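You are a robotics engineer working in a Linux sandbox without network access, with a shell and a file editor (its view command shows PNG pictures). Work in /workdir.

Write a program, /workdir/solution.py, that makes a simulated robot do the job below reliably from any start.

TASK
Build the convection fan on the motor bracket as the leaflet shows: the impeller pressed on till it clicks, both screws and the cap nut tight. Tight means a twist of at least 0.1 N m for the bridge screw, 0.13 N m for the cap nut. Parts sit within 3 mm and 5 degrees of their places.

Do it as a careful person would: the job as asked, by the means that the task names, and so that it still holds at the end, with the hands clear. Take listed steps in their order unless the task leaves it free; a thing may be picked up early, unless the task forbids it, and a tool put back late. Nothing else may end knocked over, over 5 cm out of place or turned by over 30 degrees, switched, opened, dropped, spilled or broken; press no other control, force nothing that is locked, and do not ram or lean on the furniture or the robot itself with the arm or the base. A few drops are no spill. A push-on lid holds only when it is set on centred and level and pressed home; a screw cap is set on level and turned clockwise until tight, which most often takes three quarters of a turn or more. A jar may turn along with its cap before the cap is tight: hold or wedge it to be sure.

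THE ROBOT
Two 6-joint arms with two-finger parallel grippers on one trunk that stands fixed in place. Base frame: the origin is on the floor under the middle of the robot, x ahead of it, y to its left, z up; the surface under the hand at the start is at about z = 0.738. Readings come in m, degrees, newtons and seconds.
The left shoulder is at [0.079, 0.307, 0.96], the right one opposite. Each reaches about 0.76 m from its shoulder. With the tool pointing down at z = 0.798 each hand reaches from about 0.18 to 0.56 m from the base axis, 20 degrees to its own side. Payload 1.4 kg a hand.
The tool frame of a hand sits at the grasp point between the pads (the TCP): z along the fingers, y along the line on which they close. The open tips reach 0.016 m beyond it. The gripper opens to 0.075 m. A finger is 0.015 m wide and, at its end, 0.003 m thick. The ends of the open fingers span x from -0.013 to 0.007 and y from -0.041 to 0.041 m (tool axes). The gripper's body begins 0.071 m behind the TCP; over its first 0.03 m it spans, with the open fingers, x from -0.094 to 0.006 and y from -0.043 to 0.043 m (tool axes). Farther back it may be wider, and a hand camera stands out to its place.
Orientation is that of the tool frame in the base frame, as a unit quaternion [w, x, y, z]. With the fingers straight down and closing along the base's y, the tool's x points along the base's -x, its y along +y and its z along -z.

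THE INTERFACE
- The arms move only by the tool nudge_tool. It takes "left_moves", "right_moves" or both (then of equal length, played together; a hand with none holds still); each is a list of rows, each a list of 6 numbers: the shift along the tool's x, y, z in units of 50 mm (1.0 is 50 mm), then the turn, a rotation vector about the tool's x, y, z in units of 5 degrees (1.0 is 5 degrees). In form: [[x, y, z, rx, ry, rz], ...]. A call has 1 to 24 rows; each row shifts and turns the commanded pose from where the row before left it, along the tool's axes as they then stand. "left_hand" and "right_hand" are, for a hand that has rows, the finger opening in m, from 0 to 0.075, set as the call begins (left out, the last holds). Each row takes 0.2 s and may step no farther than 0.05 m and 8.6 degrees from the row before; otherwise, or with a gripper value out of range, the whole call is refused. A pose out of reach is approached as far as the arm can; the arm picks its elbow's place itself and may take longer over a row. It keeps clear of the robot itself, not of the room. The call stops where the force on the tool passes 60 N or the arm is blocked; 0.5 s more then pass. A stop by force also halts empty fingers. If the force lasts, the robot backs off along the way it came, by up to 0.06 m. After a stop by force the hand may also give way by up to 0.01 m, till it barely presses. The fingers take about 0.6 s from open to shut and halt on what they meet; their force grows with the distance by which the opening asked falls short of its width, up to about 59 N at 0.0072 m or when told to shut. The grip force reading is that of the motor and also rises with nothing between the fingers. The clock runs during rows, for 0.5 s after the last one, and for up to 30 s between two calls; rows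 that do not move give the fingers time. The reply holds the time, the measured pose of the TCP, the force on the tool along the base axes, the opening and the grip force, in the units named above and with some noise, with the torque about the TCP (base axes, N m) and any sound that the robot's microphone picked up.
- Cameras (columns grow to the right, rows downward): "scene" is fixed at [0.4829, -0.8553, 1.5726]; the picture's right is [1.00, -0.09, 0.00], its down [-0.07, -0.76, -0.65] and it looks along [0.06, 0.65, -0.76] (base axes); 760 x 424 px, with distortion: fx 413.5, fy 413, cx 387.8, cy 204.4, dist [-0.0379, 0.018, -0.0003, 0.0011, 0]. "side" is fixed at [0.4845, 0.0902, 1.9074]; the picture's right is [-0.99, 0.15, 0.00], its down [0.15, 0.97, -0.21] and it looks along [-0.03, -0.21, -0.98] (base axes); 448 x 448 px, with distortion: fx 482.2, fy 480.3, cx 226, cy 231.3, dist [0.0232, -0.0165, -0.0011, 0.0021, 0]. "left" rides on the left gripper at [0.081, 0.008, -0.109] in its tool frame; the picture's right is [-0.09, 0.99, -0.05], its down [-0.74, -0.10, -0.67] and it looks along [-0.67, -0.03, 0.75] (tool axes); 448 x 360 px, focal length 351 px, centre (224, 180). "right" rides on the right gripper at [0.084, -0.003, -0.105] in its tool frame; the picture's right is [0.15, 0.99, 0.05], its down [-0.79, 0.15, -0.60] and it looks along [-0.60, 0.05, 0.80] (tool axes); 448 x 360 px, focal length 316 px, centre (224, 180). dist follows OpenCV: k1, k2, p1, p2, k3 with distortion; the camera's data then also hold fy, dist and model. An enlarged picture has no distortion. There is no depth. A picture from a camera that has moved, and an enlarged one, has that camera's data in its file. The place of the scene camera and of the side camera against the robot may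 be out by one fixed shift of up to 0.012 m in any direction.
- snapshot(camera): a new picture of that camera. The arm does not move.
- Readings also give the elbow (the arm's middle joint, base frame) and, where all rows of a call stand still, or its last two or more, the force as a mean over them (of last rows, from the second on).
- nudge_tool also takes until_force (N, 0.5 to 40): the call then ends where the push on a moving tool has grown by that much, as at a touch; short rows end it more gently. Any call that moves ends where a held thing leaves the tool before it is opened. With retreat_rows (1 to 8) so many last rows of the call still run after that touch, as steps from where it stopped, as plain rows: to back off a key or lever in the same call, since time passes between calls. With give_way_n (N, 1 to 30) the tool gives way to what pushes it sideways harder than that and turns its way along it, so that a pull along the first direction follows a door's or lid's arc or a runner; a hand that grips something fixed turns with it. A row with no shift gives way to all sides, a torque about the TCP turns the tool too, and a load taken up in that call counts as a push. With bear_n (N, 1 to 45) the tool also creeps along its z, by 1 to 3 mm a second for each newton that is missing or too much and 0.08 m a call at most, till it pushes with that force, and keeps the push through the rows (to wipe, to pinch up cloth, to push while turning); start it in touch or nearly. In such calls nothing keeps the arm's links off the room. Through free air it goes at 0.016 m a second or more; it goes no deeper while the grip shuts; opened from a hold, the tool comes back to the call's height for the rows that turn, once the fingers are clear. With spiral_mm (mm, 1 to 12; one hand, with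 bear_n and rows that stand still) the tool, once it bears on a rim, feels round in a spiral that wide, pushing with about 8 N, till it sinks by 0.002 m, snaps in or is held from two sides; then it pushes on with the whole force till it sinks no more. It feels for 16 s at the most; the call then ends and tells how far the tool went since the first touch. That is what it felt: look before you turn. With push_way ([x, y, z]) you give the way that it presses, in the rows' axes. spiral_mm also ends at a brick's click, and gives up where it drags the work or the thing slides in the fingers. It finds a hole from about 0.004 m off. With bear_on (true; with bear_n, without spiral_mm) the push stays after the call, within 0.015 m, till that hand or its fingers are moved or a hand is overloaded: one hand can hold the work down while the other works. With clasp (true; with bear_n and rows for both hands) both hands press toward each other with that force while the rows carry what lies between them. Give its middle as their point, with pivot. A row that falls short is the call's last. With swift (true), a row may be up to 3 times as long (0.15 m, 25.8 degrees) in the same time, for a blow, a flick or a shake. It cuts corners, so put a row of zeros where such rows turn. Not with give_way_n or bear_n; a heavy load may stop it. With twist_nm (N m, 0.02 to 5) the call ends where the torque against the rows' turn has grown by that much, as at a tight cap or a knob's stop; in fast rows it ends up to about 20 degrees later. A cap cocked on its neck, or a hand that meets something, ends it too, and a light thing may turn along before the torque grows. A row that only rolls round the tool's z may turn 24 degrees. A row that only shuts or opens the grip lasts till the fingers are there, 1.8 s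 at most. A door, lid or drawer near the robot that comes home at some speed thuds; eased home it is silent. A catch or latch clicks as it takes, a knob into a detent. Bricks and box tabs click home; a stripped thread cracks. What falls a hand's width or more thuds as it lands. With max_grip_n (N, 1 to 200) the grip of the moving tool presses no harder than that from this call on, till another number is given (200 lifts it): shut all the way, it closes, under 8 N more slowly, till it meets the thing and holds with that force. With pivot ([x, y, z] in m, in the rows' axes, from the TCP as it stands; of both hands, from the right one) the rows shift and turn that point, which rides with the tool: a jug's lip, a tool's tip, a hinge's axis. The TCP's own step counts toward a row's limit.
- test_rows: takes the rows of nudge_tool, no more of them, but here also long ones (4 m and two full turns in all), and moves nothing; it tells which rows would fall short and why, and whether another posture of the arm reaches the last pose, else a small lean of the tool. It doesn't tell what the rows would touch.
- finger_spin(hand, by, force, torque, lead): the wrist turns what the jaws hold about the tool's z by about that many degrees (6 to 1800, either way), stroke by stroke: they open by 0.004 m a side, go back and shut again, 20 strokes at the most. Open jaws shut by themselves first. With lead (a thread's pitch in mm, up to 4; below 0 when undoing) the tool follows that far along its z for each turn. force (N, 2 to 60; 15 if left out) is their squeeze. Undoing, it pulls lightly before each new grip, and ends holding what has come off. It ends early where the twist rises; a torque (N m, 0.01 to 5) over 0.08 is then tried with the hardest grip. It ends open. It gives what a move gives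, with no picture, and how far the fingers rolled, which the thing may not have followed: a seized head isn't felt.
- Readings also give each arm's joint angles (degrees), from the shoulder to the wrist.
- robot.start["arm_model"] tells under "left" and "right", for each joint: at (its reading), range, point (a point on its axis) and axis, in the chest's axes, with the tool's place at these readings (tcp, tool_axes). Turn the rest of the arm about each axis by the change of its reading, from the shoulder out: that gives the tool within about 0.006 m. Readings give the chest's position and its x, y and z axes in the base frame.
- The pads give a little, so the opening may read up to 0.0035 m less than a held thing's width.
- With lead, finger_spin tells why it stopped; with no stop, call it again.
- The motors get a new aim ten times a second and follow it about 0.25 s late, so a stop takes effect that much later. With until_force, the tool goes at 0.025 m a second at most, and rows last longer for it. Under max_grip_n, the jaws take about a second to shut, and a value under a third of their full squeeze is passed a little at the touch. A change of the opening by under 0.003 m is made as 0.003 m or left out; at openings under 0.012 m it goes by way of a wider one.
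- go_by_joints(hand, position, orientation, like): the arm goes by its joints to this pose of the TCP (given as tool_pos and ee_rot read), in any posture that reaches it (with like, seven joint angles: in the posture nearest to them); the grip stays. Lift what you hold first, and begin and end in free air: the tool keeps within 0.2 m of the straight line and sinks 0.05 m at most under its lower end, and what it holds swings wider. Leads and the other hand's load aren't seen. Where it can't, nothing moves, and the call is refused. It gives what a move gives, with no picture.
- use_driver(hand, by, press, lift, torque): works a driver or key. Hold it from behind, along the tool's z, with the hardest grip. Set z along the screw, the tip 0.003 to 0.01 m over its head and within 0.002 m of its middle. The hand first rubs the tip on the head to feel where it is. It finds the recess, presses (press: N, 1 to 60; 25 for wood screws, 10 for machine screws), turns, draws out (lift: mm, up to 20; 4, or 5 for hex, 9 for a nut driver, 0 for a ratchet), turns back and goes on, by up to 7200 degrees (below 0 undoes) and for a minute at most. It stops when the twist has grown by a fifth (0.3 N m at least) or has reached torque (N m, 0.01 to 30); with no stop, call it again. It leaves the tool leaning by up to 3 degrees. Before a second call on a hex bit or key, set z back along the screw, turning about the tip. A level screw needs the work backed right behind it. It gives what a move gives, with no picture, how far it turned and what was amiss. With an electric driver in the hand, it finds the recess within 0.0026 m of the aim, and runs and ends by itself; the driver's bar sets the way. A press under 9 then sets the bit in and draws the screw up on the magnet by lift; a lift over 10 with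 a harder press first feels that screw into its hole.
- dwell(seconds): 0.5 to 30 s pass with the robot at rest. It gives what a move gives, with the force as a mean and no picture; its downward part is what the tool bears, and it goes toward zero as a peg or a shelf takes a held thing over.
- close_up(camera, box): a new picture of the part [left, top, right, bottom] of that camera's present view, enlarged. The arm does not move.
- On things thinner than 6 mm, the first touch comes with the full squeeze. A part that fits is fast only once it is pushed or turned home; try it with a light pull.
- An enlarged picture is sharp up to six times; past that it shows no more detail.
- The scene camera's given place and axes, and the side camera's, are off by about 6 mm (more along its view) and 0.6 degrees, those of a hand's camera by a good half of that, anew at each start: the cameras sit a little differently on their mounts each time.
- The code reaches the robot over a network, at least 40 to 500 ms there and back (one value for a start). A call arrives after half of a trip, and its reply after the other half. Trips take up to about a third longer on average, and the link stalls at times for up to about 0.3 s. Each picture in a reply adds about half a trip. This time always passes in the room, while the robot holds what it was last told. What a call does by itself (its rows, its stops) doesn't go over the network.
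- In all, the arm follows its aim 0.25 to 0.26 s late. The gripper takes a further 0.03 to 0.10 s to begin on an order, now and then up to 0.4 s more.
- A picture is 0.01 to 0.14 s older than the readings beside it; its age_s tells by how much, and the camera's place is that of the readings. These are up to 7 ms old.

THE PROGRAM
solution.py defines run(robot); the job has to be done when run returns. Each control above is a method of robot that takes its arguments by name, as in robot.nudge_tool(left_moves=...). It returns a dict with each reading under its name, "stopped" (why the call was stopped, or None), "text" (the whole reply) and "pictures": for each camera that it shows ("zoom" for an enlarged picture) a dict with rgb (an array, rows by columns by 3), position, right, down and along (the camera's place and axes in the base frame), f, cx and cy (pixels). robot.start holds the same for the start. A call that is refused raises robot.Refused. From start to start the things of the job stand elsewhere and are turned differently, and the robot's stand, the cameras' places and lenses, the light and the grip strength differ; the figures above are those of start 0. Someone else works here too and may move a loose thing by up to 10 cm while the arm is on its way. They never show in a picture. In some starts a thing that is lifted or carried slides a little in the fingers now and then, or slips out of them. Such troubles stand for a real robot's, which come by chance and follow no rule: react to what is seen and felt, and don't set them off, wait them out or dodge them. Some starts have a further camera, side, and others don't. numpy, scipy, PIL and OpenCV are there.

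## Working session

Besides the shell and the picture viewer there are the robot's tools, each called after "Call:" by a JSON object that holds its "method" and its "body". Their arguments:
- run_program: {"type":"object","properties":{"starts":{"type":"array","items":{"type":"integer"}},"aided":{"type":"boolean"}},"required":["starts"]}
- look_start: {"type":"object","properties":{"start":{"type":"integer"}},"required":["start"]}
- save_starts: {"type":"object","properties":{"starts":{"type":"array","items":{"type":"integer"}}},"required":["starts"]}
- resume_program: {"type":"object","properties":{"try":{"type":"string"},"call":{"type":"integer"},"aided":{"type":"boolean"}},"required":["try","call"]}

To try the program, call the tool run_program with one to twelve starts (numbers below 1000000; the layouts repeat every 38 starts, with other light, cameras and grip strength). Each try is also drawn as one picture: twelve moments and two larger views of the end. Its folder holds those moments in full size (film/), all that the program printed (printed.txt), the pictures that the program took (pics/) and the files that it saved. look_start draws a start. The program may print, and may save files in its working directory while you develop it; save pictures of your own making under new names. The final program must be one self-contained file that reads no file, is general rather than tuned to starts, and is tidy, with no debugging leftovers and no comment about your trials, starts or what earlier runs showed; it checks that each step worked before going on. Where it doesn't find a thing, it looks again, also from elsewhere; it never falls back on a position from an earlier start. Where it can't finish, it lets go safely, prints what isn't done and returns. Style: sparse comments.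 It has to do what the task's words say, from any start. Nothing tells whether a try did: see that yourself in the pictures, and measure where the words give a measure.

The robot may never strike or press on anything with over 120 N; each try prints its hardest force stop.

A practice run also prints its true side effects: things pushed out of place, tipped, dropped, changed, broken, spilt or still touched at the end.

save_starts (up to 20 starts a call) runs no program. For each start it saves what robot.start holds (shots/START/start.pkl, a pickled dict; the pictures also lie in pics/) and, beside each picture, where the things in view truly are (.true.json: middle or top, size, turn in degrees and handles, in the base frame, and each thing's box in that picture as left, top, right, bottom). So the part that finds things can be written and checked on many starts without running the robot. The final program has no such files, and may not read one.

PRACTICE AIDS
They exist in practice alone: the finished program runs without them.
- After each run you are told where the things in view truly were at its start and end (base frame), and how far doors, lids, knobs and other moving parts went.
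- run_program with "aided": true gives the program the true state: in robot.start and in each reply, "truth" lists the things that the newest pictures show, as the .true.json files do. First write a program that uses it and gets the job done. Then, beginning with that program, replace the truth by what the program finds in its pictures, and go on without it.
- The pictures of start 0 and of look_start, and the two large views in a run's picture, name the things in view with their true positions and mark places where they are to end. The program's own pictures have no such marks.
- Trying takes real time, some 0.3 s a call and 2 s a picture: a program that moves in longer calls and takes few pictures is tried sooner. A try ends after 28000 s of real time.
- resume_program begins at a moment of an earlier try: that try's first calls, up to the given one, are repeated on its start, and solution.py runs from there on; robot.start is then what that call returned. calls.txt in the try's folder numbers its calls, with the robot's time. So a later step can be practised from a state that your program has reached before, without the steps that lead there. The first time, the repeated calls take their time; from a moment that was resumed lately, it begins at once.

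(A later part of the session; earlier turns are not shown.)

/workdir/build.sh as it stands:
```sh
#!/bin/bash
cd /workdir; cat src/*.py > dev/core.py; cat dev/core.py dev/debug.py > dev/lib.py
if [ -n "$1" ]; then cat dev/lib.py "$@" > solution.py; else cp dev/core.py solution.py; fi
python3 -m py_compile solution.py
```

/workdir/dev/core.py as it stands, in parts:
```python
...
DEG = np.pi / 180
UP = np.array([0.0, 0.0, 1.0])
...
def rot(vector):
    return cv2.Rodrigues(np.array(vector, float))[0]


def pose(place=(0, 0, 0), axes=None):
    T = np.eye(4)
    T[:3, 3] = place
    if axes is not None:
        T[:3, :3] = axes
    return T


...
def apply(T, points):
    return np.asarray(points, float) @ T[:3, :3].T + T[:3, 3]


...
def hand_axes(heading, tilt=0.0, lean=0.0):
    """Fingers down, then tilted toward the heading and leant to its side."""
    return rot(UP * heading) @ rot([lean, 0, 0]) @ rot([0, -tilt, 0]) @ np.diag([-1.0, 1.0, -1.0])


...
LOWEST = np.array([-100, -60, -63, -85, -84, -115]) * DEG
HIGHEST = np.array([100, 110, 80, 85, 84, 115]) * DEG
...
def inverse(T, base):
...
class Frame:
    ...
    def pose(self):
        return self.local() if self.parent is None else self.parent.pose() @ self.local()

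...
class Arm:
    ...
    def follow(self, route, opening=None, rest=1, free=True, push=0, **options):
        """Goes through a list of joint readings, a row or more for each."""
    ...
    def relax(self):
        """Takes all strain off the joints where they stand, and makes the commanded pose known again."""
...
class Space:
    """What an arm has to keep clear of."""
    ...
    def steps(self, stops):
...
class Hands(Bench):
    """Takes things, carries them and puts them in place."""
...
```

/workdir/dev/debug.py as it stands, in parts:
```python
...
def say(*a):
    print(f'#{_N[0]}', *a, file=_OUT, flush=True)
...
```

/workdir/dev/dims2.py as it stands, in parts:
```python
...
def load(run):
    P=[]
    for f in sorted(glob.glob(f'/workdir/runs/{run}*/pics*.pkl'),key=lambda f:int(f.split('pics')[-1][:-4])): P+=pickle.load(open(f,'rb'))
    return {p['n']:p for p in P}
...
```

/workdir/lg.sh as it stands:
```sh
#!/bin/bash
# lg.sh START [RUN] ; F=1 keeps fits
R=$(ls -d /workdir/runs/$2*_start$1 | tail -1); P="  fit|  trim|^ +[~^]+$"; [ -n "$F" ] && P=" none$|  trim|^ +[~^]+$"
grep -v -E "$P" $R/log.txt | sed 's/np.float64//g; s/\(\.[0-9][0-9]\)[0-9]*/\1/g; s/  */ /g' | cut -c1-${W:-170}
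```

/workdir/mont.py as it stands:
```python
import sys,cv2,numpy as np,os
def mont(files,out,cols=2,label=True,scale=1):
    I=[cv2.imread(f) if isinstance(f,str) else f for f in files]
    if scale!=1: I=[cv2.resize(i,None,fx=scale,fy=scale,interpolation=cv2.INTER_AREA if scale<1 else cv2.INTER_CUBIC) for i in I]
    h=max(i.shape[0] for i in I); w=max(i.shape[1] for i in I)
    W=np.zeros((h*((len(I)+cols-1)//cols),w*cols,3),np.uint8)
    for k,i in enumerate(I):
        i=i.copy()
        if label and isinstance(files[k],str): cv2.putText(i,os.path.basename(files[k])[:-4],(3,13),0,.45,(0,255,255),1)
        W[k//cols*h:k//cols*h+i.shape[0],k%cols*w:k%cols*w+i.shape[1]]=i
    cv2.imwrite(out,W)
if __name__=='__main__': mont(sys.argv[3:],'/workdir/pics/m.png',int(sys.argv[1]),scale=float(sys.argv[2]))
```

```bash
cd /workdir && W=215 ./lg.sh 15 034 | grep -v -E "open|pick miss|width|goal|CHECK|PLAN" | sed 's/the torque grew.*//; s/\[34[0-9], -1[01][0-9], /[/g' | head -70; ls runs/034_start15/pics | tail -6
```

```text
#522 peck collar 0 [-1.41 -1.24 -5.84] [-0.5, -1.5, 0.1]
#523 slide 19.73 [ 0.52 0.67 19.28] [0.6, -0.5, 0.6]
#524 slide 3.28 [0.08 0.51 3.1 ] [0.0, 0.8, -0.1]
#525 slide -3.0 [ 0.08 1.09 -1.48] [-0.6, 0.4, 3.5]
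#530 seated True [-0.22 0.09 85.03] [0.06 0.23]
#530 [([828], -64.0, 0)]
#547 peck impeller 0 [-1.26 -1.09 -3.78] [-0.1, -0.4, 0.2]
#548 slide 9.80 [ 0.41 -0.13 10.3 ] [0.1, -0.1, 0.7]
#549 slide -3.0 [ 0.75 -0.14 0.53] [-0.3, 0.0, 5.2]
#550 press 8 0.39 [-0.17 -0.27 0.33 -0.44 -0.09 -0.1 ] [-0.7, 0.7, 5.7]
#551 press 14 -0.75 [-0.22 -0.27 0.35 -0.4 -0.21 -0.07] [-0.4, 0.3, 9.4]
#552 press 20 -1.84 [-0.16 -0.25 0.32 -0.34 -0.27 -0.04] [1.0, -0.1, 15.0]
#553 press 26 -2.88 [-0.18 -0.22 0.3 -0.2 -0.38 -0. ] [1.2, 1.0, 20.9]
#554 REPLY nudge_tool None ['heard: snap']
#554 press 32 -6.04 [-0.14 -0.14 0.26 0.17 -0.47 -0.03] [0.4, 1.0, 28.6]
#559 seated True [-0.03 -0.03 97.37] [ 0.25 -0.22]
#559 [([844], -108.0, 0)]
#577 peck washer 0 [-1.11 -0.51 -4.6 ] [-1.2, -0.9, 0.1]
#578 slide -3.0 [-1.26 -0.79 -1.68] [0.4, 0.7, 6.9]
#583 seated True [ -0.18 0.38 111.82] [-0.1 -0.08]
#583 [([851], 94.0, 0)]
#601 peck nut 0 [-1.12 -0.08 -5.3 ] [-1.1, -1.1, 2.0]
#606 seated True [ -0.18 0.06 121.82] [ 0.18 -0.32]
#606 [([867], -63.0, 0)]
#606 wedge [ 94.68 55. -90. ] 124.86 1.10
#614 tip [-49.56 -23.07 9.44]
#620 start [ -0.18 1.31 119.45] q6 -87.60 [0.7, 0.4, 1.0] 0.01 [-1.5, 1.3, 0.6] [([867], -63.0, 0)] [([804], 42.0, 0)] [([766], 177.0, 0)]
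#622 cw [ -0.09 -1.18 119.31] q6 87.42 [1.5, 1.5, -0.1] 0.03 [-0.7, 1.1, 1.3] [([867], 107.0, 0)] [([804], 31.0, 0)] [([766], 177.0, 0)]
#627 cw [ -0.83 -0.81 119.61] q6 88.06 [2.4, 1.0, 0.5] 0.03 [-0.5, 1.3, 1.1] [([866], -84.0, 0)] [([804], 31.0, 0)] [([766], 177.0, 0)]
#632 cw [ 0.23 -0.19 119.85] q6 87.52 [1.1, 1.1, 0.2] 0.02 [-1.0, 0.8, 0.0] [([866], 86.0, 0)] [([804], 30.0, 0)] [([766], 177.0, 0)]
#637 cw [ -1.19 0.28 119.92] q6 87.24 [1.5, 2.2, -0.2] 0.03 [-1.4, 1.6, 1.3] [([865], -105.0, 0)] [([804], 30.0, 0)] [([766], 177.0, 0)]
#642 cw [ -1.24 0.2 119.62] q6 87.17 [2.3, 0.7, 0.3] 0.03 [-1.8, 1.2, 0.5] [([865], 64.0, 0)] [([804], 30.0, 0)] [([766], 177.0, 0)]
#647 cw [ -1.19 0.33 119.23] q6 87.18 [0.8, 0.7, 0.1] 0.04 [-0.8, 1.1, 0.2] [([864], -127.0, 0)] [([804], 30.0, 0)] [([766], 177.0, 0)]
#652 cw [ -1.1 0.38 119.84] q6 87.33 [1.6, 0.5, 0.1] 0.01 [-1.6, 1.3, 1.3] [([864], 42.0, 0)] [([804], 30.0, 0)] [([766], 177.0, 0)]
#657 cw [ -1.15 0.5 119.27] q6 87.35 [1.8, 0.1, -0.3] 0.03 [-1.6, 0.7, 0.8] [([863], -149.0, 0)] [([804], 30.0, 0)] [([766], 177.0, 0)]
#662 cw [ -0.72 0.67 119.33] q6 87.32 [2.1, 1.2, 0.8] 0.05 [-1.0, 1.4, 0.8] [([863], 21.0, 0)] [([804], 30.0, 0)] [([766], 177.0, 0)]
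#667 cw [ -0.51 0.82 119.35] q6 87.33 [1.9, 0.6, 0.2] 0.03 [-0.7, 1.6, 0.9] [([862], -169.0, 0)] [([804], 30.0, 0)] [([766], 177.0, 0)]
#672 cw [ -0.91 0.51 119.23] q6 87.45 [1.2, 0.0, -0.6] 0.04 [-1.3, 1.4, 0.6] [([862], 0.0, 0)] [([804], 30.0, 0)] [([766], 177.0, 0)]
#676 REPLY nudge_tool stopped in row 16 (right hand): 
#677 cw [ 0.47 -0.83 118.52] q6 -4.90 [-0.4, -0.3, -0.2] 0.0 [0.2, 0.8, 0.5] [([861], -89.0, 1)] [([804], 16.0, 1)] [([766], 177.0, 0)]
#680 REPLY nudge_tool stopped in row 6 (right hand): 
#681 cw [ -0.89 -1.04 120.33] q6 -80.48 [0.7, 1.8, 2.4] -0.08 [-0.3, -0.3, 0.2] [([861], -93.0, 1)] [([804], 12.0, 1)] [([766], 177.0, 0)]
#685 REPLY nudge_tool stopped in row 3 (right hand): 
#686 cw [ 1.03 -0.6 118.99] q6 70.29 [0.2, -0.6, -0.3] 0.07 [-0.4, 0.7, 0.1] [([861], 116.0, 1)] [([804], -138.0, 1)] [([766], 177.0, 0)]
#690 real 706.70 cpu 9.59
681_zoom.json
681_zoom.png
754_zoom.json
754_zoom.png
756_right.json
756_right.png
```

```bash
cd /workdir && python3 - <<'E'
import pickle,numpy as np
C,F=pickle.load(open('runs/034_start15/log.pkl','rb'))
for n,name,kw,r in C:
    if n>=671 or n in (613,621,622):
        if 'left_tool_pos' in r: print(n,name[:5],len(kw.get('right_moves',[])),r['t'],r['right_joint angles'][6],r['right_wrist_torque'],r['right_contact_force'],'L',r['left_tool_pos'],r['left_contact_force'],[(t['name'][-5:],t['yaw']) for t in r['truth'] if t['name'] in('cap nut','motor rotor')])
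E
python3 mont.py 2 1 runs/034_start15/pics/67[5-9]_zoom.png runs/034_start15/pics/754_zoom.png runs/034_start15/f061[0-4].jpg; ls runs/034_start15/pics/67*png
```

```text
621 nudge 24 1045.3 64.0 [0.02, 0.0, 0.0] [1.5, 1.2, 0.2] L [0.3335, -0.0471, 0.8607] [-0.4, 1.5, 1.0] [('rotor', 31.0), ('p nut', 131.0)]
622 nudge 3 1046.5 87.4 [0.03, -0.01, 0.03] [1.5, 1.5, -0.1] L [0.3333, -0.0474, 0.8608] [-0.7, 1.1, 1.3] [('rotor', 31.0), ('p nut', 107.0)]
671 nudge 24 1186.8 64.1 [0.0, 0.01, -0.01] [2.1, 0.7, 0.1] L [0.3344, -0.0481, 0.8617] [-0.4, 0.6, 1.7] [('rotor', 30.0), ('p nut', 24.0)]
672 nudge 3 1188.0 87.4 [0.0, 0.0, 0.04] [1.2, 0.0, -0.6] L [0.3344, -0.0481, 0.8617] [-1.3, 1.4, 0.6] [('rotor', 30.0), ('p nut', 0.0)]
673 nudge 2 1188.9 88.1 [0.0, 0.01, 0.0] [0.6, 0.4, 0.4] L [0.3344, -0.0481, 0.8617] [-1.4, 0.8, 0.1] [('rotor', 30.0), ('p nut', -1.0)]
674 nudge 24 1194.4 -63.2 [-0.05, 0.0, 0.0] [2.3, 1.4, -0.4] L [0.3344, -0.0481, 0.8617] [-1.4, 0.9, 1.9] [('rotor', 30.0), ('p nut', -1.0)]
675 nudge 4 1195.8 -87.0 [-0.06, -0.01, -0.06] [2.2, 1.9, -0.6] L [0.3344, -0.0481, 0.8617] [-1.6, 1.2, 0.1] [('rotor', 30.0), ('p nut', -1.0)]
676 nudge 24 1200.2 -4.7 [-0.01, 0.05, -0.02] [-0.9, 0.0, -0.9] L [0.3493, -0.0466, 0.864] [0.8, 0.2, -0.6] [('rotor', 16.0), ('p nut', -90.0)]
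677 go_by 0 1201.0 -4.9 [-0.02, 0.03, 0.0] [-0.4, -0.3, -0.2] L [0.3494, -0.0466, 0.864] [0.2, 0.8, 0.5] [('rotor', 16.0), ('p nut', -89.0)]
678 nudge 2 1201.9 -4.9 [-0.04, -0.01, 0.01] [0.0, -0.7, 0.2] L [0.3494, -0.0466, 0.864] [1.4, 0.7, -0.7] [('rotor', 16.0), ('p nut', -89.0)]
679 nudge 14 1205.3 -87.0 [-0.04, 0.02, -0.01] [2.0, 0.8, -0.3] L [0.3492, -0.0466, 0.864] [0.1, 0.5, 0.1] [('rotor', 16.0), ('p nut', -89.0)]
680 nudge 24 1207.0 -80.5 [0.03, 0.04, -0.08] [0.7, 1.8, 2.4] L [0.3567, -0.0444, 0.8642] [-0.3, -0.3, 0.2] [('rotor', 12.0), ('p nut', -93.0)]
682 nudge 2 1208.0 -82.8 [0.0, 0.0, 0.01] [0.7, 1.8, 0.4] L [0.3567, -0.0444, 0.8642] [-1.1, -0.3, -0.4] [('rotor', 14.0), ('p nut', -91.0)]
683 nudge 3 1209.3 -90.1 [0.01, 0.05, 0.0] [2.3, 0.9, -0.3] L [0.3567, -0.0444, 0.8642] [-0.6, -0.3, -0.5] [('rotor', 14.0), ('p nut', -91.0)]
684 nudge 24 1214.8 61.9 [0.05, -0.01, 0.04] [2.7, 1.7, 0.5] L [0.3613, -0.0455, 0.8681] [-0.6, -0.7, 0.2] [('rotor', -130.0), ('p nut', 125.0)]
685 nudge 3 1216.0 71.1 [0.08, 0.08, -0.01] [-1.1, -0.1, -0.6] L [0.3662, -0.047, 0.8723] [1.3, -0.1, -1.0] [('rotor', -139.0), ('p nut', 115.0)]
686 go_by 0 1216.7 70.3 [0.02, 0.02, 0.07] [0.2, -0.6, -0.3] L [0.3663, -0.047, 0.8723] [-0.4, 0.7, 0.1] [('rotor', -138.0), ('p nut', 116.0)]
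687 nudge 2 1217.7 70.5 [0.01, 0.0, -0.03] [0.3, 0.2, 0.8] L [0.3663, -0.047, 0.8723] [1.1, -0.3, 0.1] [('rotor', -138.0), ('p nut', 116.0)]
689 nudge 9 1220.2 70.4 [0.01, -0.03, 0.02] [-0.2, 0.2, -1.6] L [0.3663, -0.047, 0.8723] [0.1, -0.4, 0.2] [('rotor', -138.0), ('p nut', 116.0)]
runs/034_start15/pics/674_zoom.png
runs/034_start15/pics/676_zoom.png
runs/034_start15/pics/678_zoom.png
```

View /workdir/pics/m.png

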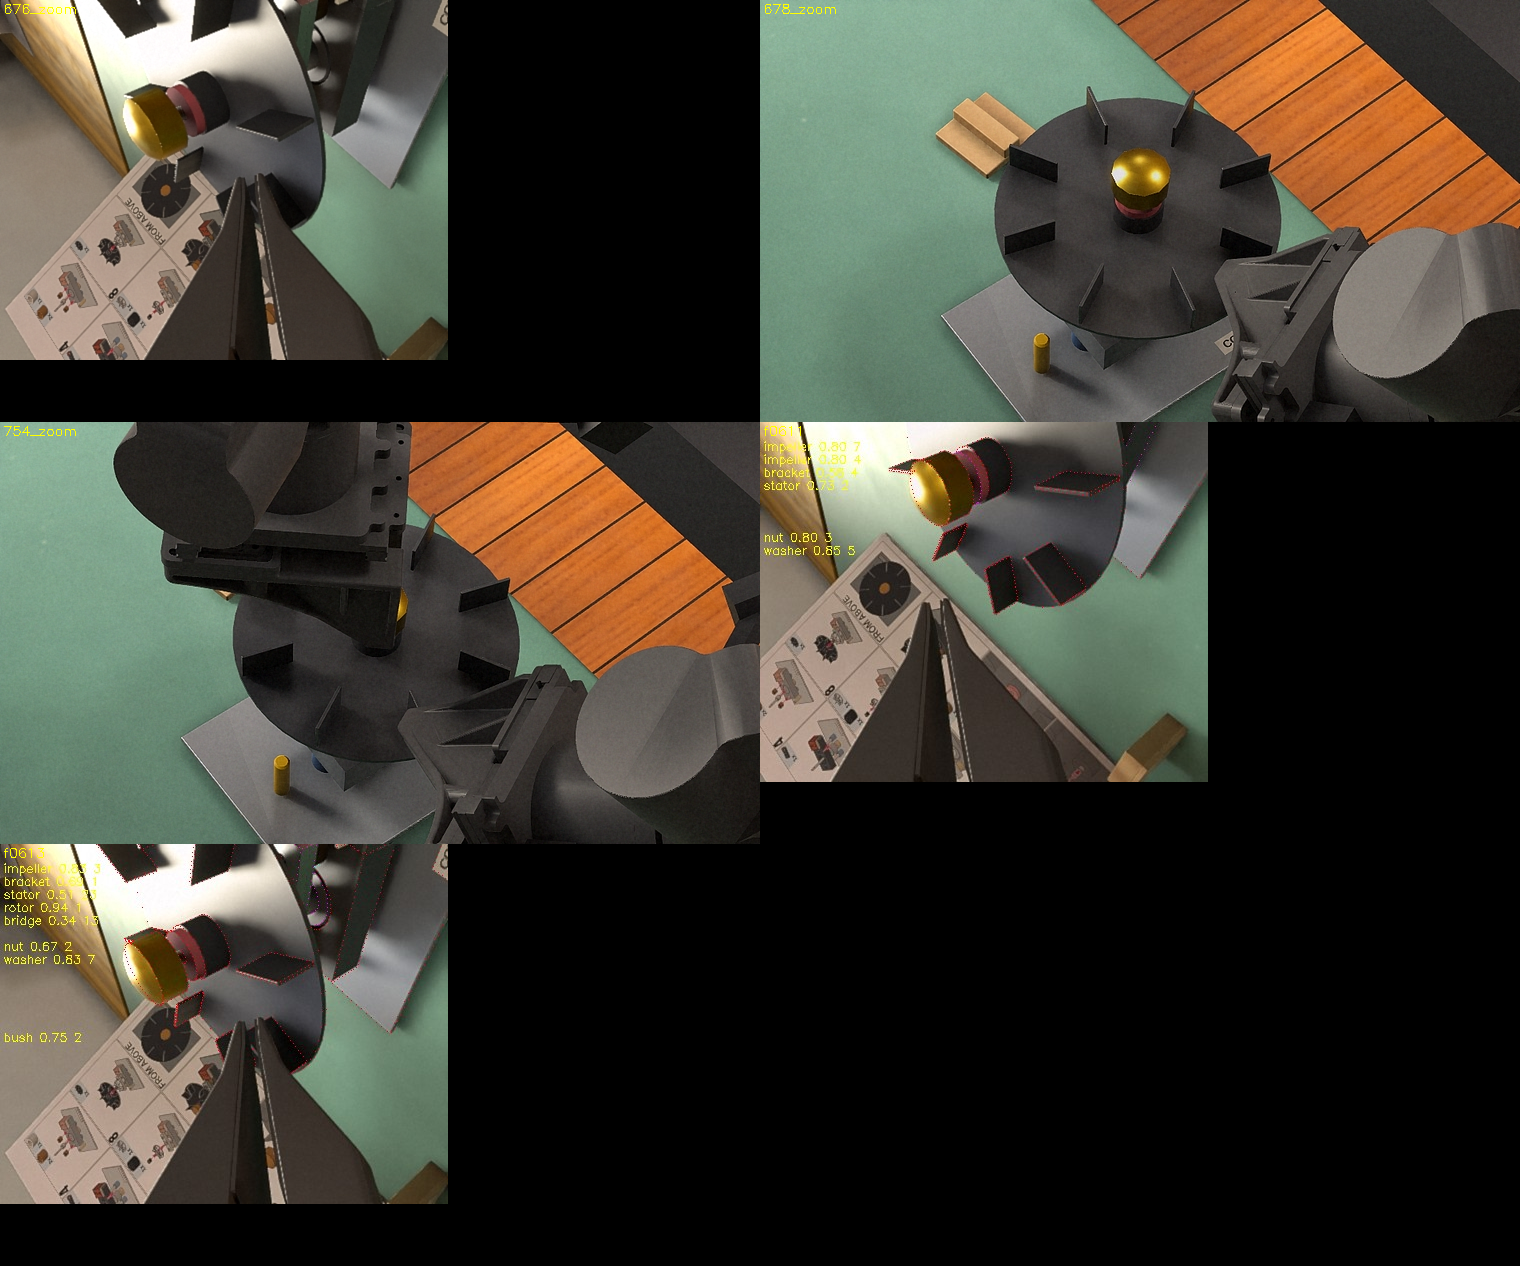

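```bash
cd /workdir && cat > dev/e18.py <<'E'
def main(robot):
    global KEEP
    KEEP=False
    B=Hands(robot); out=[]
    def pack(p):
        p=dict(p); p['rgb']=cv2.imencode('.jpg',np.asarray(p['rgb'],np.uint8),[1,98,cv2.IMWRITE_JPEG_SAMPLING_FACTOR,cv2.IMWRITE_JPEG_SAMPLING_FACTOR_444])[1]; return p
    def tiles(cam,n):
        h,w=np.shape(B.lenses[cam]['rgb'])[:2]
        r=robot.snapshot(camera=cam); ps=[pack(r['pictures'][cam])]; C=B.cameras[cam].pose(); L=B.lenses[cam]
        g=apply(inv(C),list(itertools.product(np.arange(.18,.9,.02),np.arange(-.7,.62,.02),(.74,.8)))); u=g[:,:2]/g[:,2:]*L['f']+[L['cx'],L['cy']]
        need={(int(a//(w/n)),int(b//(h/n))) for a,b in u}
        for i in range(n):
            for j in range(n):
                if (i,j) in need: ps.append(pack(robot.close_up(camera=cam,box=[round(i*w/n),round(j*h/n),round((i+1)*w/n),round((j+1)*h/n)])['pictures']['zoom']))
        out.append(dict(cam=cam,pics=ps,truth=r.get('truth'),replies=[{k:v for k,v in A.reply.items() if k!='pictures'} for A in B.arms]))
    def go(A,inward,radial,tilt,roll,lean=0):
        a=inward*A.mirror*DEG
        T=pose(A.base*[1,1,0]+rot(UP*a)@[radial,0,1.02],hand_axes(a,tilt*DEG,lean*DEG)@rot(UP*roll*DEG))
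        q=inverse(T,A.base); say(A.side,inward,radial,tilt,roll,lean,q/DEG,(T@A.mount)[:3,2:].T.ravel())
        A.follow(Space(B,A,extra=[np.zeros((1,3))]).steps([A.q,np.clip(q,LOWEST+2*DEG,HIGHEST-2*DEG)]),rest=2)
    for A in B.arms: A.relax(); go(A,-60,.27,8,0)
    for cam in B.fixed: tiles(cam,6)
    for A in B.arms:
        m=A.mirror
        for p in [(-35,.27,8,0),(5,.27,8,0),(45,.27,8,0),(45,.42,22,100*m),(5,.45,25,100*m),(-30,.42,22,100*m),(-30,.42,22,100*m,30*m),(5,.45,22,100*m,30*m),(45,.45,22,100*m,30*m),(45,.42,22,-100*m),(5,.45,25,-100*m),(-30,.42,22,-100*m)]:
            go(A,*p); tiles(A.side,2)
        go(A,-60,.27,8,0)
    _pk.dump((robot.start,out),open('survey.pkl','wb'))
E
./build.sh dev/e18.py
```

```text
(no output)
```

Call:
{"method": "run_program", "body": {"starts": [0,2,4,5,6,7,9,12], "aided": true}}

```text
start 0: the program ran to its end; ended at 200 s after 206 calls; force stops 0; side effects: none; picture: runs/035_start0/film.png
truly, at the start (base frame, m): motor bracket middle [0.546, -0.127, 0.767], turned -72.0 degrees; long spacer middle [0.493, 0.082, 0.746], turned 104.0 degrees; short spacer middle [0.377, -0.242, 0.744], turned 11.0 degrees; long spacer middle [0.523, -0.279, 0.746], turned 89.0 degrees; short spacer middle [0.457, 0.065, 0.744], turned 1.0 degrees; motor rotor middle [0.639, -0.097, 0.797], turned -1.0 degrees; motor stator middle [0.523, 0.006, 0.752], turned -168.0 degrees; thrust bush middle [0.438, 0.032, 0.743], turned -1.0 degrees; bearing bridge middle [0.414, -0.326, 0.742], turned 54.0 degrees; cooling disc middle [0.605, -0.359, 0.744], turned -142.0 degrees; shaft collar middle [0.535, -0.328, 0.744], turned 39.0 degrees; fiber washer middle [0.421, 0.094, 0.753], turned 72.0 degrees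; bridge screw middle [0.383, 0.206, 0.742], turned 58.0 degrees; bridge screw middle [0.438, 0.132, 0.742], turned 173.0 degrees; fan impeller middle [0.612, -0.513, 0.747], turned -79.0 degrees; cap nut middle [0.406, -0.173, 0.746], turned 96.0 degrees
truly, at the end (base frame, m): motor bracket middle [0.546, -0.127, 0.767], turned -72.0 degrees; long spacer middle [0.493, 0.082, 0.746], turned 104.0 degrees; short spacer middle [0.377, -0.242, 0.744], turned 11.0 degrees; long spacer middle [0.523, -0.279, 0.746], turned 89.0 degrees; short spacer middle [0.457, 0.065, 0.744], turned 1.0 degrees; motor rotor middle [0.639, -0.097, 0.797], turned -1.0 degrees; motor stator middle [0.523, 0.006, 0.752], turned -168.0 degrees; thrust bush middle [0.438, 0.032, 0.743], turned -1.0 degrees; bearing bridge middle [0.414, -0.326, 0.742], turned 54.0 degrees; cooling disc middle [0.605, -0.359, 0.744], turned -142.0 degrees; shaft collar middle [0.535, -0.328, 0.744], turned 39.0 degrees; fiber washer middle [0.421, 0.094, 0.753], turned 72.0 degrees; bridge screw middle [0.383, 0.206, 0.742], turned 58.0 degrees; bridge screw middle [0.438, 0.132, 0.742], turned 173.0 degrees; fan impeller middle [0.612, -0.513, 0.747], turned -79.0 degrees; cap nut middle [0.406, -0.173, 0.746], turned 96.0 degrees

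start 2: the program ran to its end; ended at 141 s after 211 calls; force stops 0; side effects: none; picture: runs/035_start2/film.png
truly, at the start (base frame, m): motor bracket middle [0.49, -0.184, 0.77], turned -100.0 degrees; long spacer middle [0.617, -0.285, 0.749], turned -29.0 degrees; short spacer middle [0.386, 0.085, 0.747], turned 161.0 degrees; long spacer middle [0.314, -0.286, 0.749], turned -164.0 degrees; short spacer middle [0.43, -0.357, 0.747], turned -119.0 degrees; motor rotor middle [0.595, -0.101, 0.801], turned 76.0 degrees; motor stator middle [0.515, 0.025, 0.756], turned 47.0 degrees; thrust bush middle [0.343, -0.203, 0.747], turned -100.0 degrees; bearing bridge middle [0.379, -0.137, 0.746], turned -44.0 degrees; cooling disc middle [0.595, -0.225, 0.747], turned -77.0 degrees; shaft collar middle [0.539, -0.444, 0.747], turned -22.0 degrees; fiber washer middle [0.567, -0.375, 0.756], turned 30.0 degrees; bridge screw middle [0.414, 0.01, 0.746], turned 177.0 degrees; bridge screw middle [0.63, 0.207, 0.746], turned 18.0 degrees; fan impeller middle [0.492, -0.575, 0.75], turned 93.0 degrees; cap nut middle [0.355, -0.3, 0.75], turned 153.0 degrees
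truly, at the end (base frame, m): motor bracket middle [0.49, -0.184, 0.77], turned -100.0 degrees; long spacer middle [0.617, -0.285, 0.749], turned -29.0 degrees; short spacer middle [0.386, 0.085, 0.747], turned 161.0 degrees; long spacer middle [0.314, -0.286, 0.749], turned -164.0 degrees; short spacer middle [0.43, -0.357, 0.747], turned -119.0 degrees; motor rotor middle [0.595, -0.101, 0.801], turned 76.0 degrees; motor stator middle [0.515, 0.025, 0.756], turned 47.0 degrees; thrust bush middle [0.343, -0.203, 0.747], turned -100.0 degrees; bearing bridge middle [0.379, -0.137, 0.746], turned -44.0 degrees; cooling disc middle [0.595, -0.225, 0.747], turned -77.0 degrees; shaft collar middle [0.539, -0.444, 0.747], turned -22.0 degrees; fiber washer middle [0.567, -0.375, 0.756], turned 30.0 degrees; bridge screw middle [0.414, 0.01, 0.746], turned 177.0 degrees; bridge screw middle [0.63, 0.207, 0.746], turned 18.0 degrees; fan impeller middle [0.492, -0.575, 0.75], turned 93.0 degrees; cap nut middle [0.355, -0.3, 0.75], turned 153.0 degrees

start 4: the program ran to its end; ended at 209 s after 216 calls; force stops 0; side effects: none; picture: runs/035_start4/film.png
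truly, at the start (base frame, m): motor bracket middle [0.55, -0.085, 0.764], turned -33.0 degrees; long spacer middle [0.454, 0.259, 0.743], turned -4.0 degrees; short spacer middle [0.478, -0.157, 0.741], turned 40.0 degrees; long spacer middle [0.46, 0.21, 0.743], turned -82.0 degrees; short spacer middle [0.304, -0.344, 0.741], turned 42.0 degrees; motor rotor middle [0.526, 0.177, 0.795], turned 103.0 degrees; motor stator middle [0.435, 0.328, 0.75], turned -15.0 degrees; thrust bush middle [0.372, 0.141, 0.741], turned 114.0 degrees; bearing bridge middle [0.383, 0.081, 0.74], turned 93.0 degrees; cooling disc middle [0.364, -0.007, 0.741], turned -5.0 degrees; shaft collar middle [0.31, -0.223, 0.741], turned -117.0 degrees; fiber washer middle [0.561, -0.242, 0.751], turned 44.0 degrees; bridge screw middle [0.414, 0.179, 0.74], turned 128.0 degrees; bridge screw middle [0.622, 0.049, 0.74], turned 33.0 degrees; fan impeller middle [0.519, -0.377, 0.744], turned 141.0 degrees; cap nut middle [0.414, -0.106, 0.744], turned -93.0 degrees
truly, at the end (base frame, m): motor bracket middle [0.55, -0.085, 0.764], turned -33.0 degrees; long spacer middle [0.454, 0.259, 0.743], turned -4.0 degrees; short spacer middle [0.478, -0.157, 0.741], turned 40.0 degrees; long spacer middle [0.46, 0.21, 0.743], turned -82.0 degrees; short spacer middle [0.304, -0.344, 0.741], turned 42.0 degrees; motor rotor middle [0.526, 0.177, 0.795], turned 103.0 degrees; motor stator middle [0.435, 0.328, 0.75], turned -15.0 degrees; thrust bush middle [0.372, 0.141, 0.741], turned 114.0 degrees; bearing bridge middle [0.383, 0.081, 0.74], turned 93.0 degrees; cooling disc middle [0.364, -0.007, 0.741], turned -5.0 degrees; shaft collar middle [0.31, -0.223, 0.741], turned -117.0 degrees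; fiber washer middle [0.561, -0.242, 0.751], turned 44.0 degrees; bridge screw middle [0.414, 0.179, 0.74], turned 128.0 degrees; bridge screw middle [0.622, 0.049, 0.74], turned 33.0 degrees; fan impeller middle [0.519, -0.377, 0.744], turned 141.0 degrees; cap nut middle [0.414, -0.106, 0.744], turned -93.0 degrees

start 5: the program ran to its end; ended at 165 s after 207 calls; force stops 0; side effects: none; picture: runs/035_start5/film.png
truly, at the start (base frame, m): motor bracket middle [0.524, -0.02, 0.769], turned 173.0 degrees; long spacer middle [0.329, -0.099, 0.748], turned 17.0 degrees; short spacer middle [0.455, 0.245, 0.746], turned 118.0 degrees; long spacer middle [0.382, 0.024, 0.748], turned 166.0 degrees; short spacer middle [0.56, -0.202, 0.746], turned 73.0 degrees; motor rotor middle [0.316, 0.03, 0.8], turned -81.0 degrees; motor stator middle [0.454, 0.412, 0.755], turned -13.0 degrees; thrust bush middle [0.49, 0.216, 0.745], turned -61.0 degrees; bearing bridge middle [0.383, -0.191, 0.745], turned 10.0 degrees; cooling disc middle [0.378, -0.078, 0.746], turned -90.0 degrees; shaft collar middle [0.385, -0.151, 0.746], turned -99.0 degrees; fiber washer middle [0.367, -0.326, 0.754], turned -105.0 degrees; bridge screw middle [0.468, 0.128, 0.744], turned 74.0 degrees; bridge screw middle [0.505, 0.288, 0.744], turned 56.0 degrees; fan impeller middle [0.553, -0.325, 0.749], turned 155.0 degrees; cap nut middle [0.473, -0.167, 0.749], turned -172.0 degrees
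truly, at the end (base frame, m): motor bracket middle [0.524, -0.02, 0.769], turned 173.0 degrees; long spacer middle [0.329, -0.099, 0.748], turned 17.0 degrees; short spacer middle [0.455, 0.245, 0.746], turned 118.0 degrees; long spacer middle [0.382, 0.024, 0.748], turned 166.0 degrees; short spacer middle [0.56, -0.202, 0.746], turned 73.0 degrees; motor rotor middle [0.316, 0.03, 0.8], turned -81.0 degrees; motor stator middle [0.454, 0.412, 0.755], turned -13.0 degrees; thrust bush middle [0.49, 0.216, 0.745], turned -61.0 degrees; bearing bridge middle [0.383, -0.191, 0.745], turned 10.0 degrees; cooling disc middle [0.378, -0.078, 0.746], turned -90.0 degrees; shaft collar middle [0.385, -0.151, 0.746], turned -99.0 degrees; fiber washer middle [0.367, -0.326, 0.754], turned -105.0 degrees; bridge screw middle [0.468, 0.128, 0.744], turned 74.0 degrees; bridge screw middle [0.505, 0.288, 0.744], turned 56.0 degrees; fan impeller middle [0.553, -0.325, 0.749], turned 155.0 degrees; cap nut middle [0.473, -0.167, 0.749], turned -172.0 degrees

start 6: the program ran to its end; ended at 167 s after 201 calls; force stops 0; side effects: none; picture: runs/035_start6/film.png
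truly, at the start (base frame, m): motor bracket middle [0.564, -0.226, 0.759], turned -114.0 degrees; long spacer middle [0.555, -0.379, 0.738], turned -109.0 degrees; short spacer middle [0.404, 0.069, 0.736], turned 176.0 degrees; long spacer middle [0.446, -0.613, 0.738], turned -119.0 degrees; short spacer middle [0.529, -0.033, 0.736], turned 158.0 degrees; motor rotor middle [0.405, -0.279, 0.79], turned 22.0 degrees; motor stator middle [0.472, 0.019, 0.745], turned 2.0 degrees; thrust bush middle [0.359, -0.361, 0.735], turned -58.0 degrees; bearing bridge middle [0.382, -0.218, 0.735], turned -9.0 degrees; cooling disc middle [0.375, -0.48, 0.736], turned 147.0 degrees; shaft collar middle [0.574, -0.065, 0.736], turned -102.0 degrees; fiber washer middle [0.474, 0.129, 0.746], turned -120.0 degrees; fan impeller middle [0.499, -0.48, 0.739], turned -32.0 degrees; cap nut middle [0.461, -0.198, 0.739], turned -119.0 degrees; washer rest middle [0.474, 0.129, 0.737], turned -124.0 degrees; return box right lid wing middle [0.59, 0.52, 0.732], turned to 0.0 degrees (shut 90.0, open 0.0)
truly, at the end (base frame, m): motor bracket middle [0.564, -0.226, 0.759], turned -114.0 degrees; long spacer middle [0.555, -0.379, 0.738], turned -109.0 degrees; short spacer middle [0.404, 0.069, 0.736], turned 176.0 degrees; long spacer middle [0.446, -0.613, 0.738], turned -119.0 degrees; short spacer middle [0.529, -0.033, 0.736], turned 158.0 degrees; motor rotor middle [0.405, -0.279, 0.79], turned 22.0 degrees; motor stator middle [0.472, 0.019, 0.745], turned 2.0 degrees; thrust bush middle [0.359, -0.361, 0.735], turned -58.0 degrees; bearing bridge middle [0.382, -0.218, 0.735], turned -9.0 degrees; cooling disc middle [0.375, -0.48, 0.736], turned 147.0 degrees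; shaft collar middle [0.574, -0.065, 0.736], turned -102.0 degrees; fiber washer middle [0.474, 0.129, 0.746], turned -120.0 degrees; bridge screw middle [0.502, -0.09, 0.734], turned -11.0 degrees; bridge screw middle [0.671, 0.162, 0.734], turned -147.0 degrees; fan impeller middle [0.499, -0.48, 0.739], turned -32.0 degrees; cap nut middle [0.461, -0.198, 0.739], turned -119.0 degrees
truly, parts that move: return box right lid wing turns from 90 (shut) to 0 (open) degrees: 0 at the start, 0 to 0 on the way, 0 at the end; return box right back ear turns from 90 (shut) to 0 (open) degrees: 0 at the start, 0 to 0 on the way, 0 at the end

start 7: the program ran to its end; ended at 140 s after 210 calls; force stops 0; side effects: none; picture: runs/035_start7/film.png
truly, at the start (base frame, m): motor bracket middle [0.65, -0.097, 0.777], turned 68.0 degrees; long spacer middle [0.381, -0.134, 0.756], turned 178.0 degrees; short spacer middle [0.474, -0.228, 0.754], turned 140.0 degrees; long spacer middle [0.477, 0.001, 0.756], turned 55.0 degrees; short spacer middle [0.372, -0.257, 0.754], turned 16.0 degrees; motor rotor middle [0.729, 0.117, 0.807], turned 14.0 degrees; motor stator middle [0.509, 0.14, 0.762], turned 86.0 degrees; thrust bush middle [0.604, 0.038, 0.753], turned 171.0 degrees; bearing bridge middle [0.44, 0.081, 0.752], turned 106.0 degrees; cooling disc middle [0.421, -0.084, 0.754], turned -172.0 degrees; shaft collar middle [0.368, -0.098, 0.754], turned -54.0 degrees; fiber washer middle [0.557, -0.029, 0.764], turned 107.0 degrees; bridge screw middle [0.48, 0.272, 0.752], turned -88.0 degrees; bridge screw middle [0.679, 0.266, 0.752], turned 112.0 degrees; fan impeller middle [0.55, -0.403, 0.757], turned 116.0 degrees; cap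 nut middle [0.582, -0.267, 0.756], turned 112.0 degrees
truly, at the end (base frame, m): motor bracket middle [0.65, -0.097, 0.777], turned 68.0 degrees; long spacer middle [0.381, -0.134, 0.756], turned 178.0 degrees; short spacer middle [0.474, -0.228, 0.754], turned 140.0 degrees; long spacer middle [0.477, 0.001, 0.756], turned 55.0 degrees; short spacer middle [0.372, -0.257, 0.754], turned 16.0 degrees; motor rotor middle [0.729, 0.117, 0.807], turned 14.0 degrees; motor stator middle [0.509, 0.14, 0.762], turned 86.0 degrees; thrust bush middle [0.604, 0.038, 0.753], turned 171.0 degrees; bearing bridge middle [0.44, 0.081, 0.752], turned 106.0 degrees; cooling disc middle [0.421, -0.084, 0.754], turned -172.0 degrees; shaft collar middle [0.368, -0.098, 0.754], turned -54.0 degrees; fiber washer middle [0.557, -0.029, 0.764], turned 107.0 degrees; bridge screw middle [0.48, 0.272, 0.752], turned -88.0 degrees; bridge screw middle [0.679, 0.266, 0.752], turned 112.0 degrees; fan impeller middle [0.55, -0.403, 0.757], turned 116.0 degrees; cap nut middle [0.582, -0.267, 0.756], turned 112.0 degrees

start 9: the program ran to its end; ended at 172 s after 211 calls; force stops 0; side effects: none; picture: runs/035_start9/film.png
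truly, at the start (base frame, m): motor bracket middle [0.599, -0.032, 0.762], turned 77.0 degrees; long spacer middle [0.715, 0.171, 0.741], turned 155.0 degrees; short spacer middle [0.414, 0.15, 0.739], turned 28.0 degrees; long spacer middle [0.427, 0.06, 0.741], turned 79.0 degrees; short spacer middle [0.476, 0.036, 0.739], turned -8.0 degrees; motor rotor middle [0.483, 0.408, 0.793], turned 152.0 degrees; motor stator middle [0.515, 0.206, 0.748], turned 172.0 degrees; thrust bush middle [0.392, -0.095, 0.739], turned -72.0 degrees; bearing bridge middle [0.372, -0.209, 0.738], turned 51.0 degrees; cooling disc middle [0.442, -0.065, 0.739], turned 61.0 degrees; shaft collar middle [0.496, -0.211, 0.739], turned -88.0 degrees; fiber washer middle [0.327, -0.353, 0.748], turned -65.0 degrees; bridge screw middle [0.422, 0.339, 0.738], turned 171.0 degrees; bridge screw middle [0.48, 0.25, 0.738], turned -23.0 degrees; fan impeller middle [0.462, -0.384, 0.742], turned 154.0 degrees; cap nut middle [0.334, -0.133, 0.742], turned 61.0 degrees
truly, at the end (base frame, m): motor bracket middle [0.599, -0.032, 0.762], turned 77.0 degrees; long spacer middle [0.715, 0.171, 0.741], turned 155.0 degrees; short spacer middle [0.414, 0.15, 0.739], turned 28.0 degrees; long spacer middle [0.427, 0.06, 0.741], turned 79.0 degrees; short spacer middle [0.476, 0.036, 0.739], turned -8.0 degrees; motor rotor middle [0.483, 0.408, 0.793], turned 152.0 degrees; motor stator middle [0.515, 0.206, 0.748], turned 172.0 degrees; thrust bush middle [0.392, -0.095, 0.739], turned -72.0 degrees; bearing bridge middle [0.372, -0.209, 0.738], turned 51.0 degrees; cooling disc middle [0.442, -0.065, 0.739], turned 61.0 degrees; shaft collar middle [0.496, -0.211, 0.739], turned -88.0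 degrees; fiber washer middle [0.327, -0.353, 0.748], turned -65.0 degrees; bridge screw middle [0.422, 0.339, 0.738], turned 171.0 degrees; bridge screw middle [0.48, 0.25, 0.738], turned -23.0 degrees; fan impeller middle [0.462, -0.384, 0.742], turned 154.0 degrees; cap nut middle [0.334, -0.133, 0.742], turned 61.0 degrees

start 12: the program ran to its end; ended at 137 s after 218 calls; force stops 0; side effects: none; picture: runs/035_start12/film.png
truly, at the start (base frame, m): motor bracket middle [0.485, -0.071, 0.765], turned -96.0 degrees; long spacer middle [0.516, -0.269, 0.744], turned 155.0 degrees; short spacer middle [0.392, 0.058, 0.742], turned 51.0 degrees; long spacer middle [0.377, -0.167, 0.744], turned -109.0 degrees; short spacer middle [0.283, -0.363, 0.742], turned -34.0 degrees; motor rotor middle [0.343, -0.032, 0.796], turned -131.0 degrees; motor stator middle [0.511, 0.079, 0.751], turned -91.0 degrees; thrust bush middle [0.588, 0.234, 0.742], turned 130.0 degrees; bearing bridge middle [0.38, 0.0, 0.741], turned 143.0 degrees; cooling disc middle [0.459, -0.201, 0.742], turned 158.0 degrees; shaft collar middle [0.477, 0.33, 0.742], turned -70.0 degrees; fiber washer middle [0.629, -0.226, 0.75], turned 125.0 degrees; bridge screw middle [0.591, 0.101, 0.74], turned -142.0 degrees; bridge screw middle [0.636, -0.008, 0.74], turned -78.0 degrees; fan impeller middle [0.464, -0.406, 0.745], turned 148.0 degrees; cap nut middle [0.302, -0.303, 0.745], turned 150.0 degrees
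truly, at the end (base frame, m): motor bracket middle [0.485, -0.071, 0.765], turned -96.0 degrees; long spacer middle [0.516, -0.269, 0.744], turned 155.0 degrees; short spacer middle [0.392, 0.058, 0.742], turned 51.0 degrees; long spacer middle [0.377, -0.167, 0.744], turned -109.0 degrees; short spacer middle [0.283, -0.363, 0.742], turned -34.0 degrees; motor rotor middle [0.343, -0.032, 0.796], turned -131.0 degrees; motor stator middle [0.511, 0.079, 0.751], turned -91.0 degrees; thrust bush middle [0.588, 0.234, 0.742], turned 130.0 degrees; bearing bridge middle [0.38, 0.0, 0.741], turned 143.0 degrees; cooling disc middle [0.459, -0.201, 0.742], turned 158.0 degrees; shaft collar middle [0.477, 0.33, 0.742], turned -70.0 degrees; fiber washer middle [0.629, -0.226, 0.75], turned 125.0 degrees; bridge screw middle [0.591, 0.101, 0.74], turned -142.0 degrees; bridge screw middle [0.636, -0.008, 0.74], turned -78.0 degrees; fan impeller middle [0.464, -0.406, 0.745], turned 148.0 degrees; cap nut middle [0.302, -0.303, 0.745], turned 150.0 degrees
```

```bash
cd /workdir; ls -la runs/035_start*/survey.pkl | awk '{print $5,$9}'; python3 - <<'E'
import pickle,cv2,numpy as np
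S,O=pickle.load(open('runs/035_start7/survey.pkl','rb'))
ims=[cv2.imdecode(o['pics'][0]['rgb'],1)[...,::-1] for o in O if o['cam'] in('left','right')]
ims=[cv2.resize(i,(299,240),interpolation=cv2.INTER_AREA) for i in ims]
cv2.imwrite('pics/m.png',np.vstack([np.hstack(ims[k:k+6]) for k in range(0,24,6)]))
print([(o['cam'],len(o['pics'])) for o in O[:3]], sorted({t['name'] for o in O for t in o['truth']}))
E
```

```text
19832040 runs/035_start0/survey.pkl
21042405 runs/035_start12/survey.pkl
16855410 runs/035_start2/survey.pkl
20712541 runs/035_start4/survey.pkl
18642649 runs/035_start5/survey.pkl
17775033 runs/035_start6/survey.pkl
17842592 runs/035_start7/survey.pkl
18533729 runs/035_start9/survey.pkl
[('scene', 25), ('side', 33), ('left', 5)] ['bearing bridge', 'bridge screw', 'cap nut', 'cooling disc', 'fan impeller', 'fiber washer', 'long spacer', 'motor bracket', 'motor rotor', 'motor stator', 'shaft collar', 'short spacer', 'thrust bush']
```

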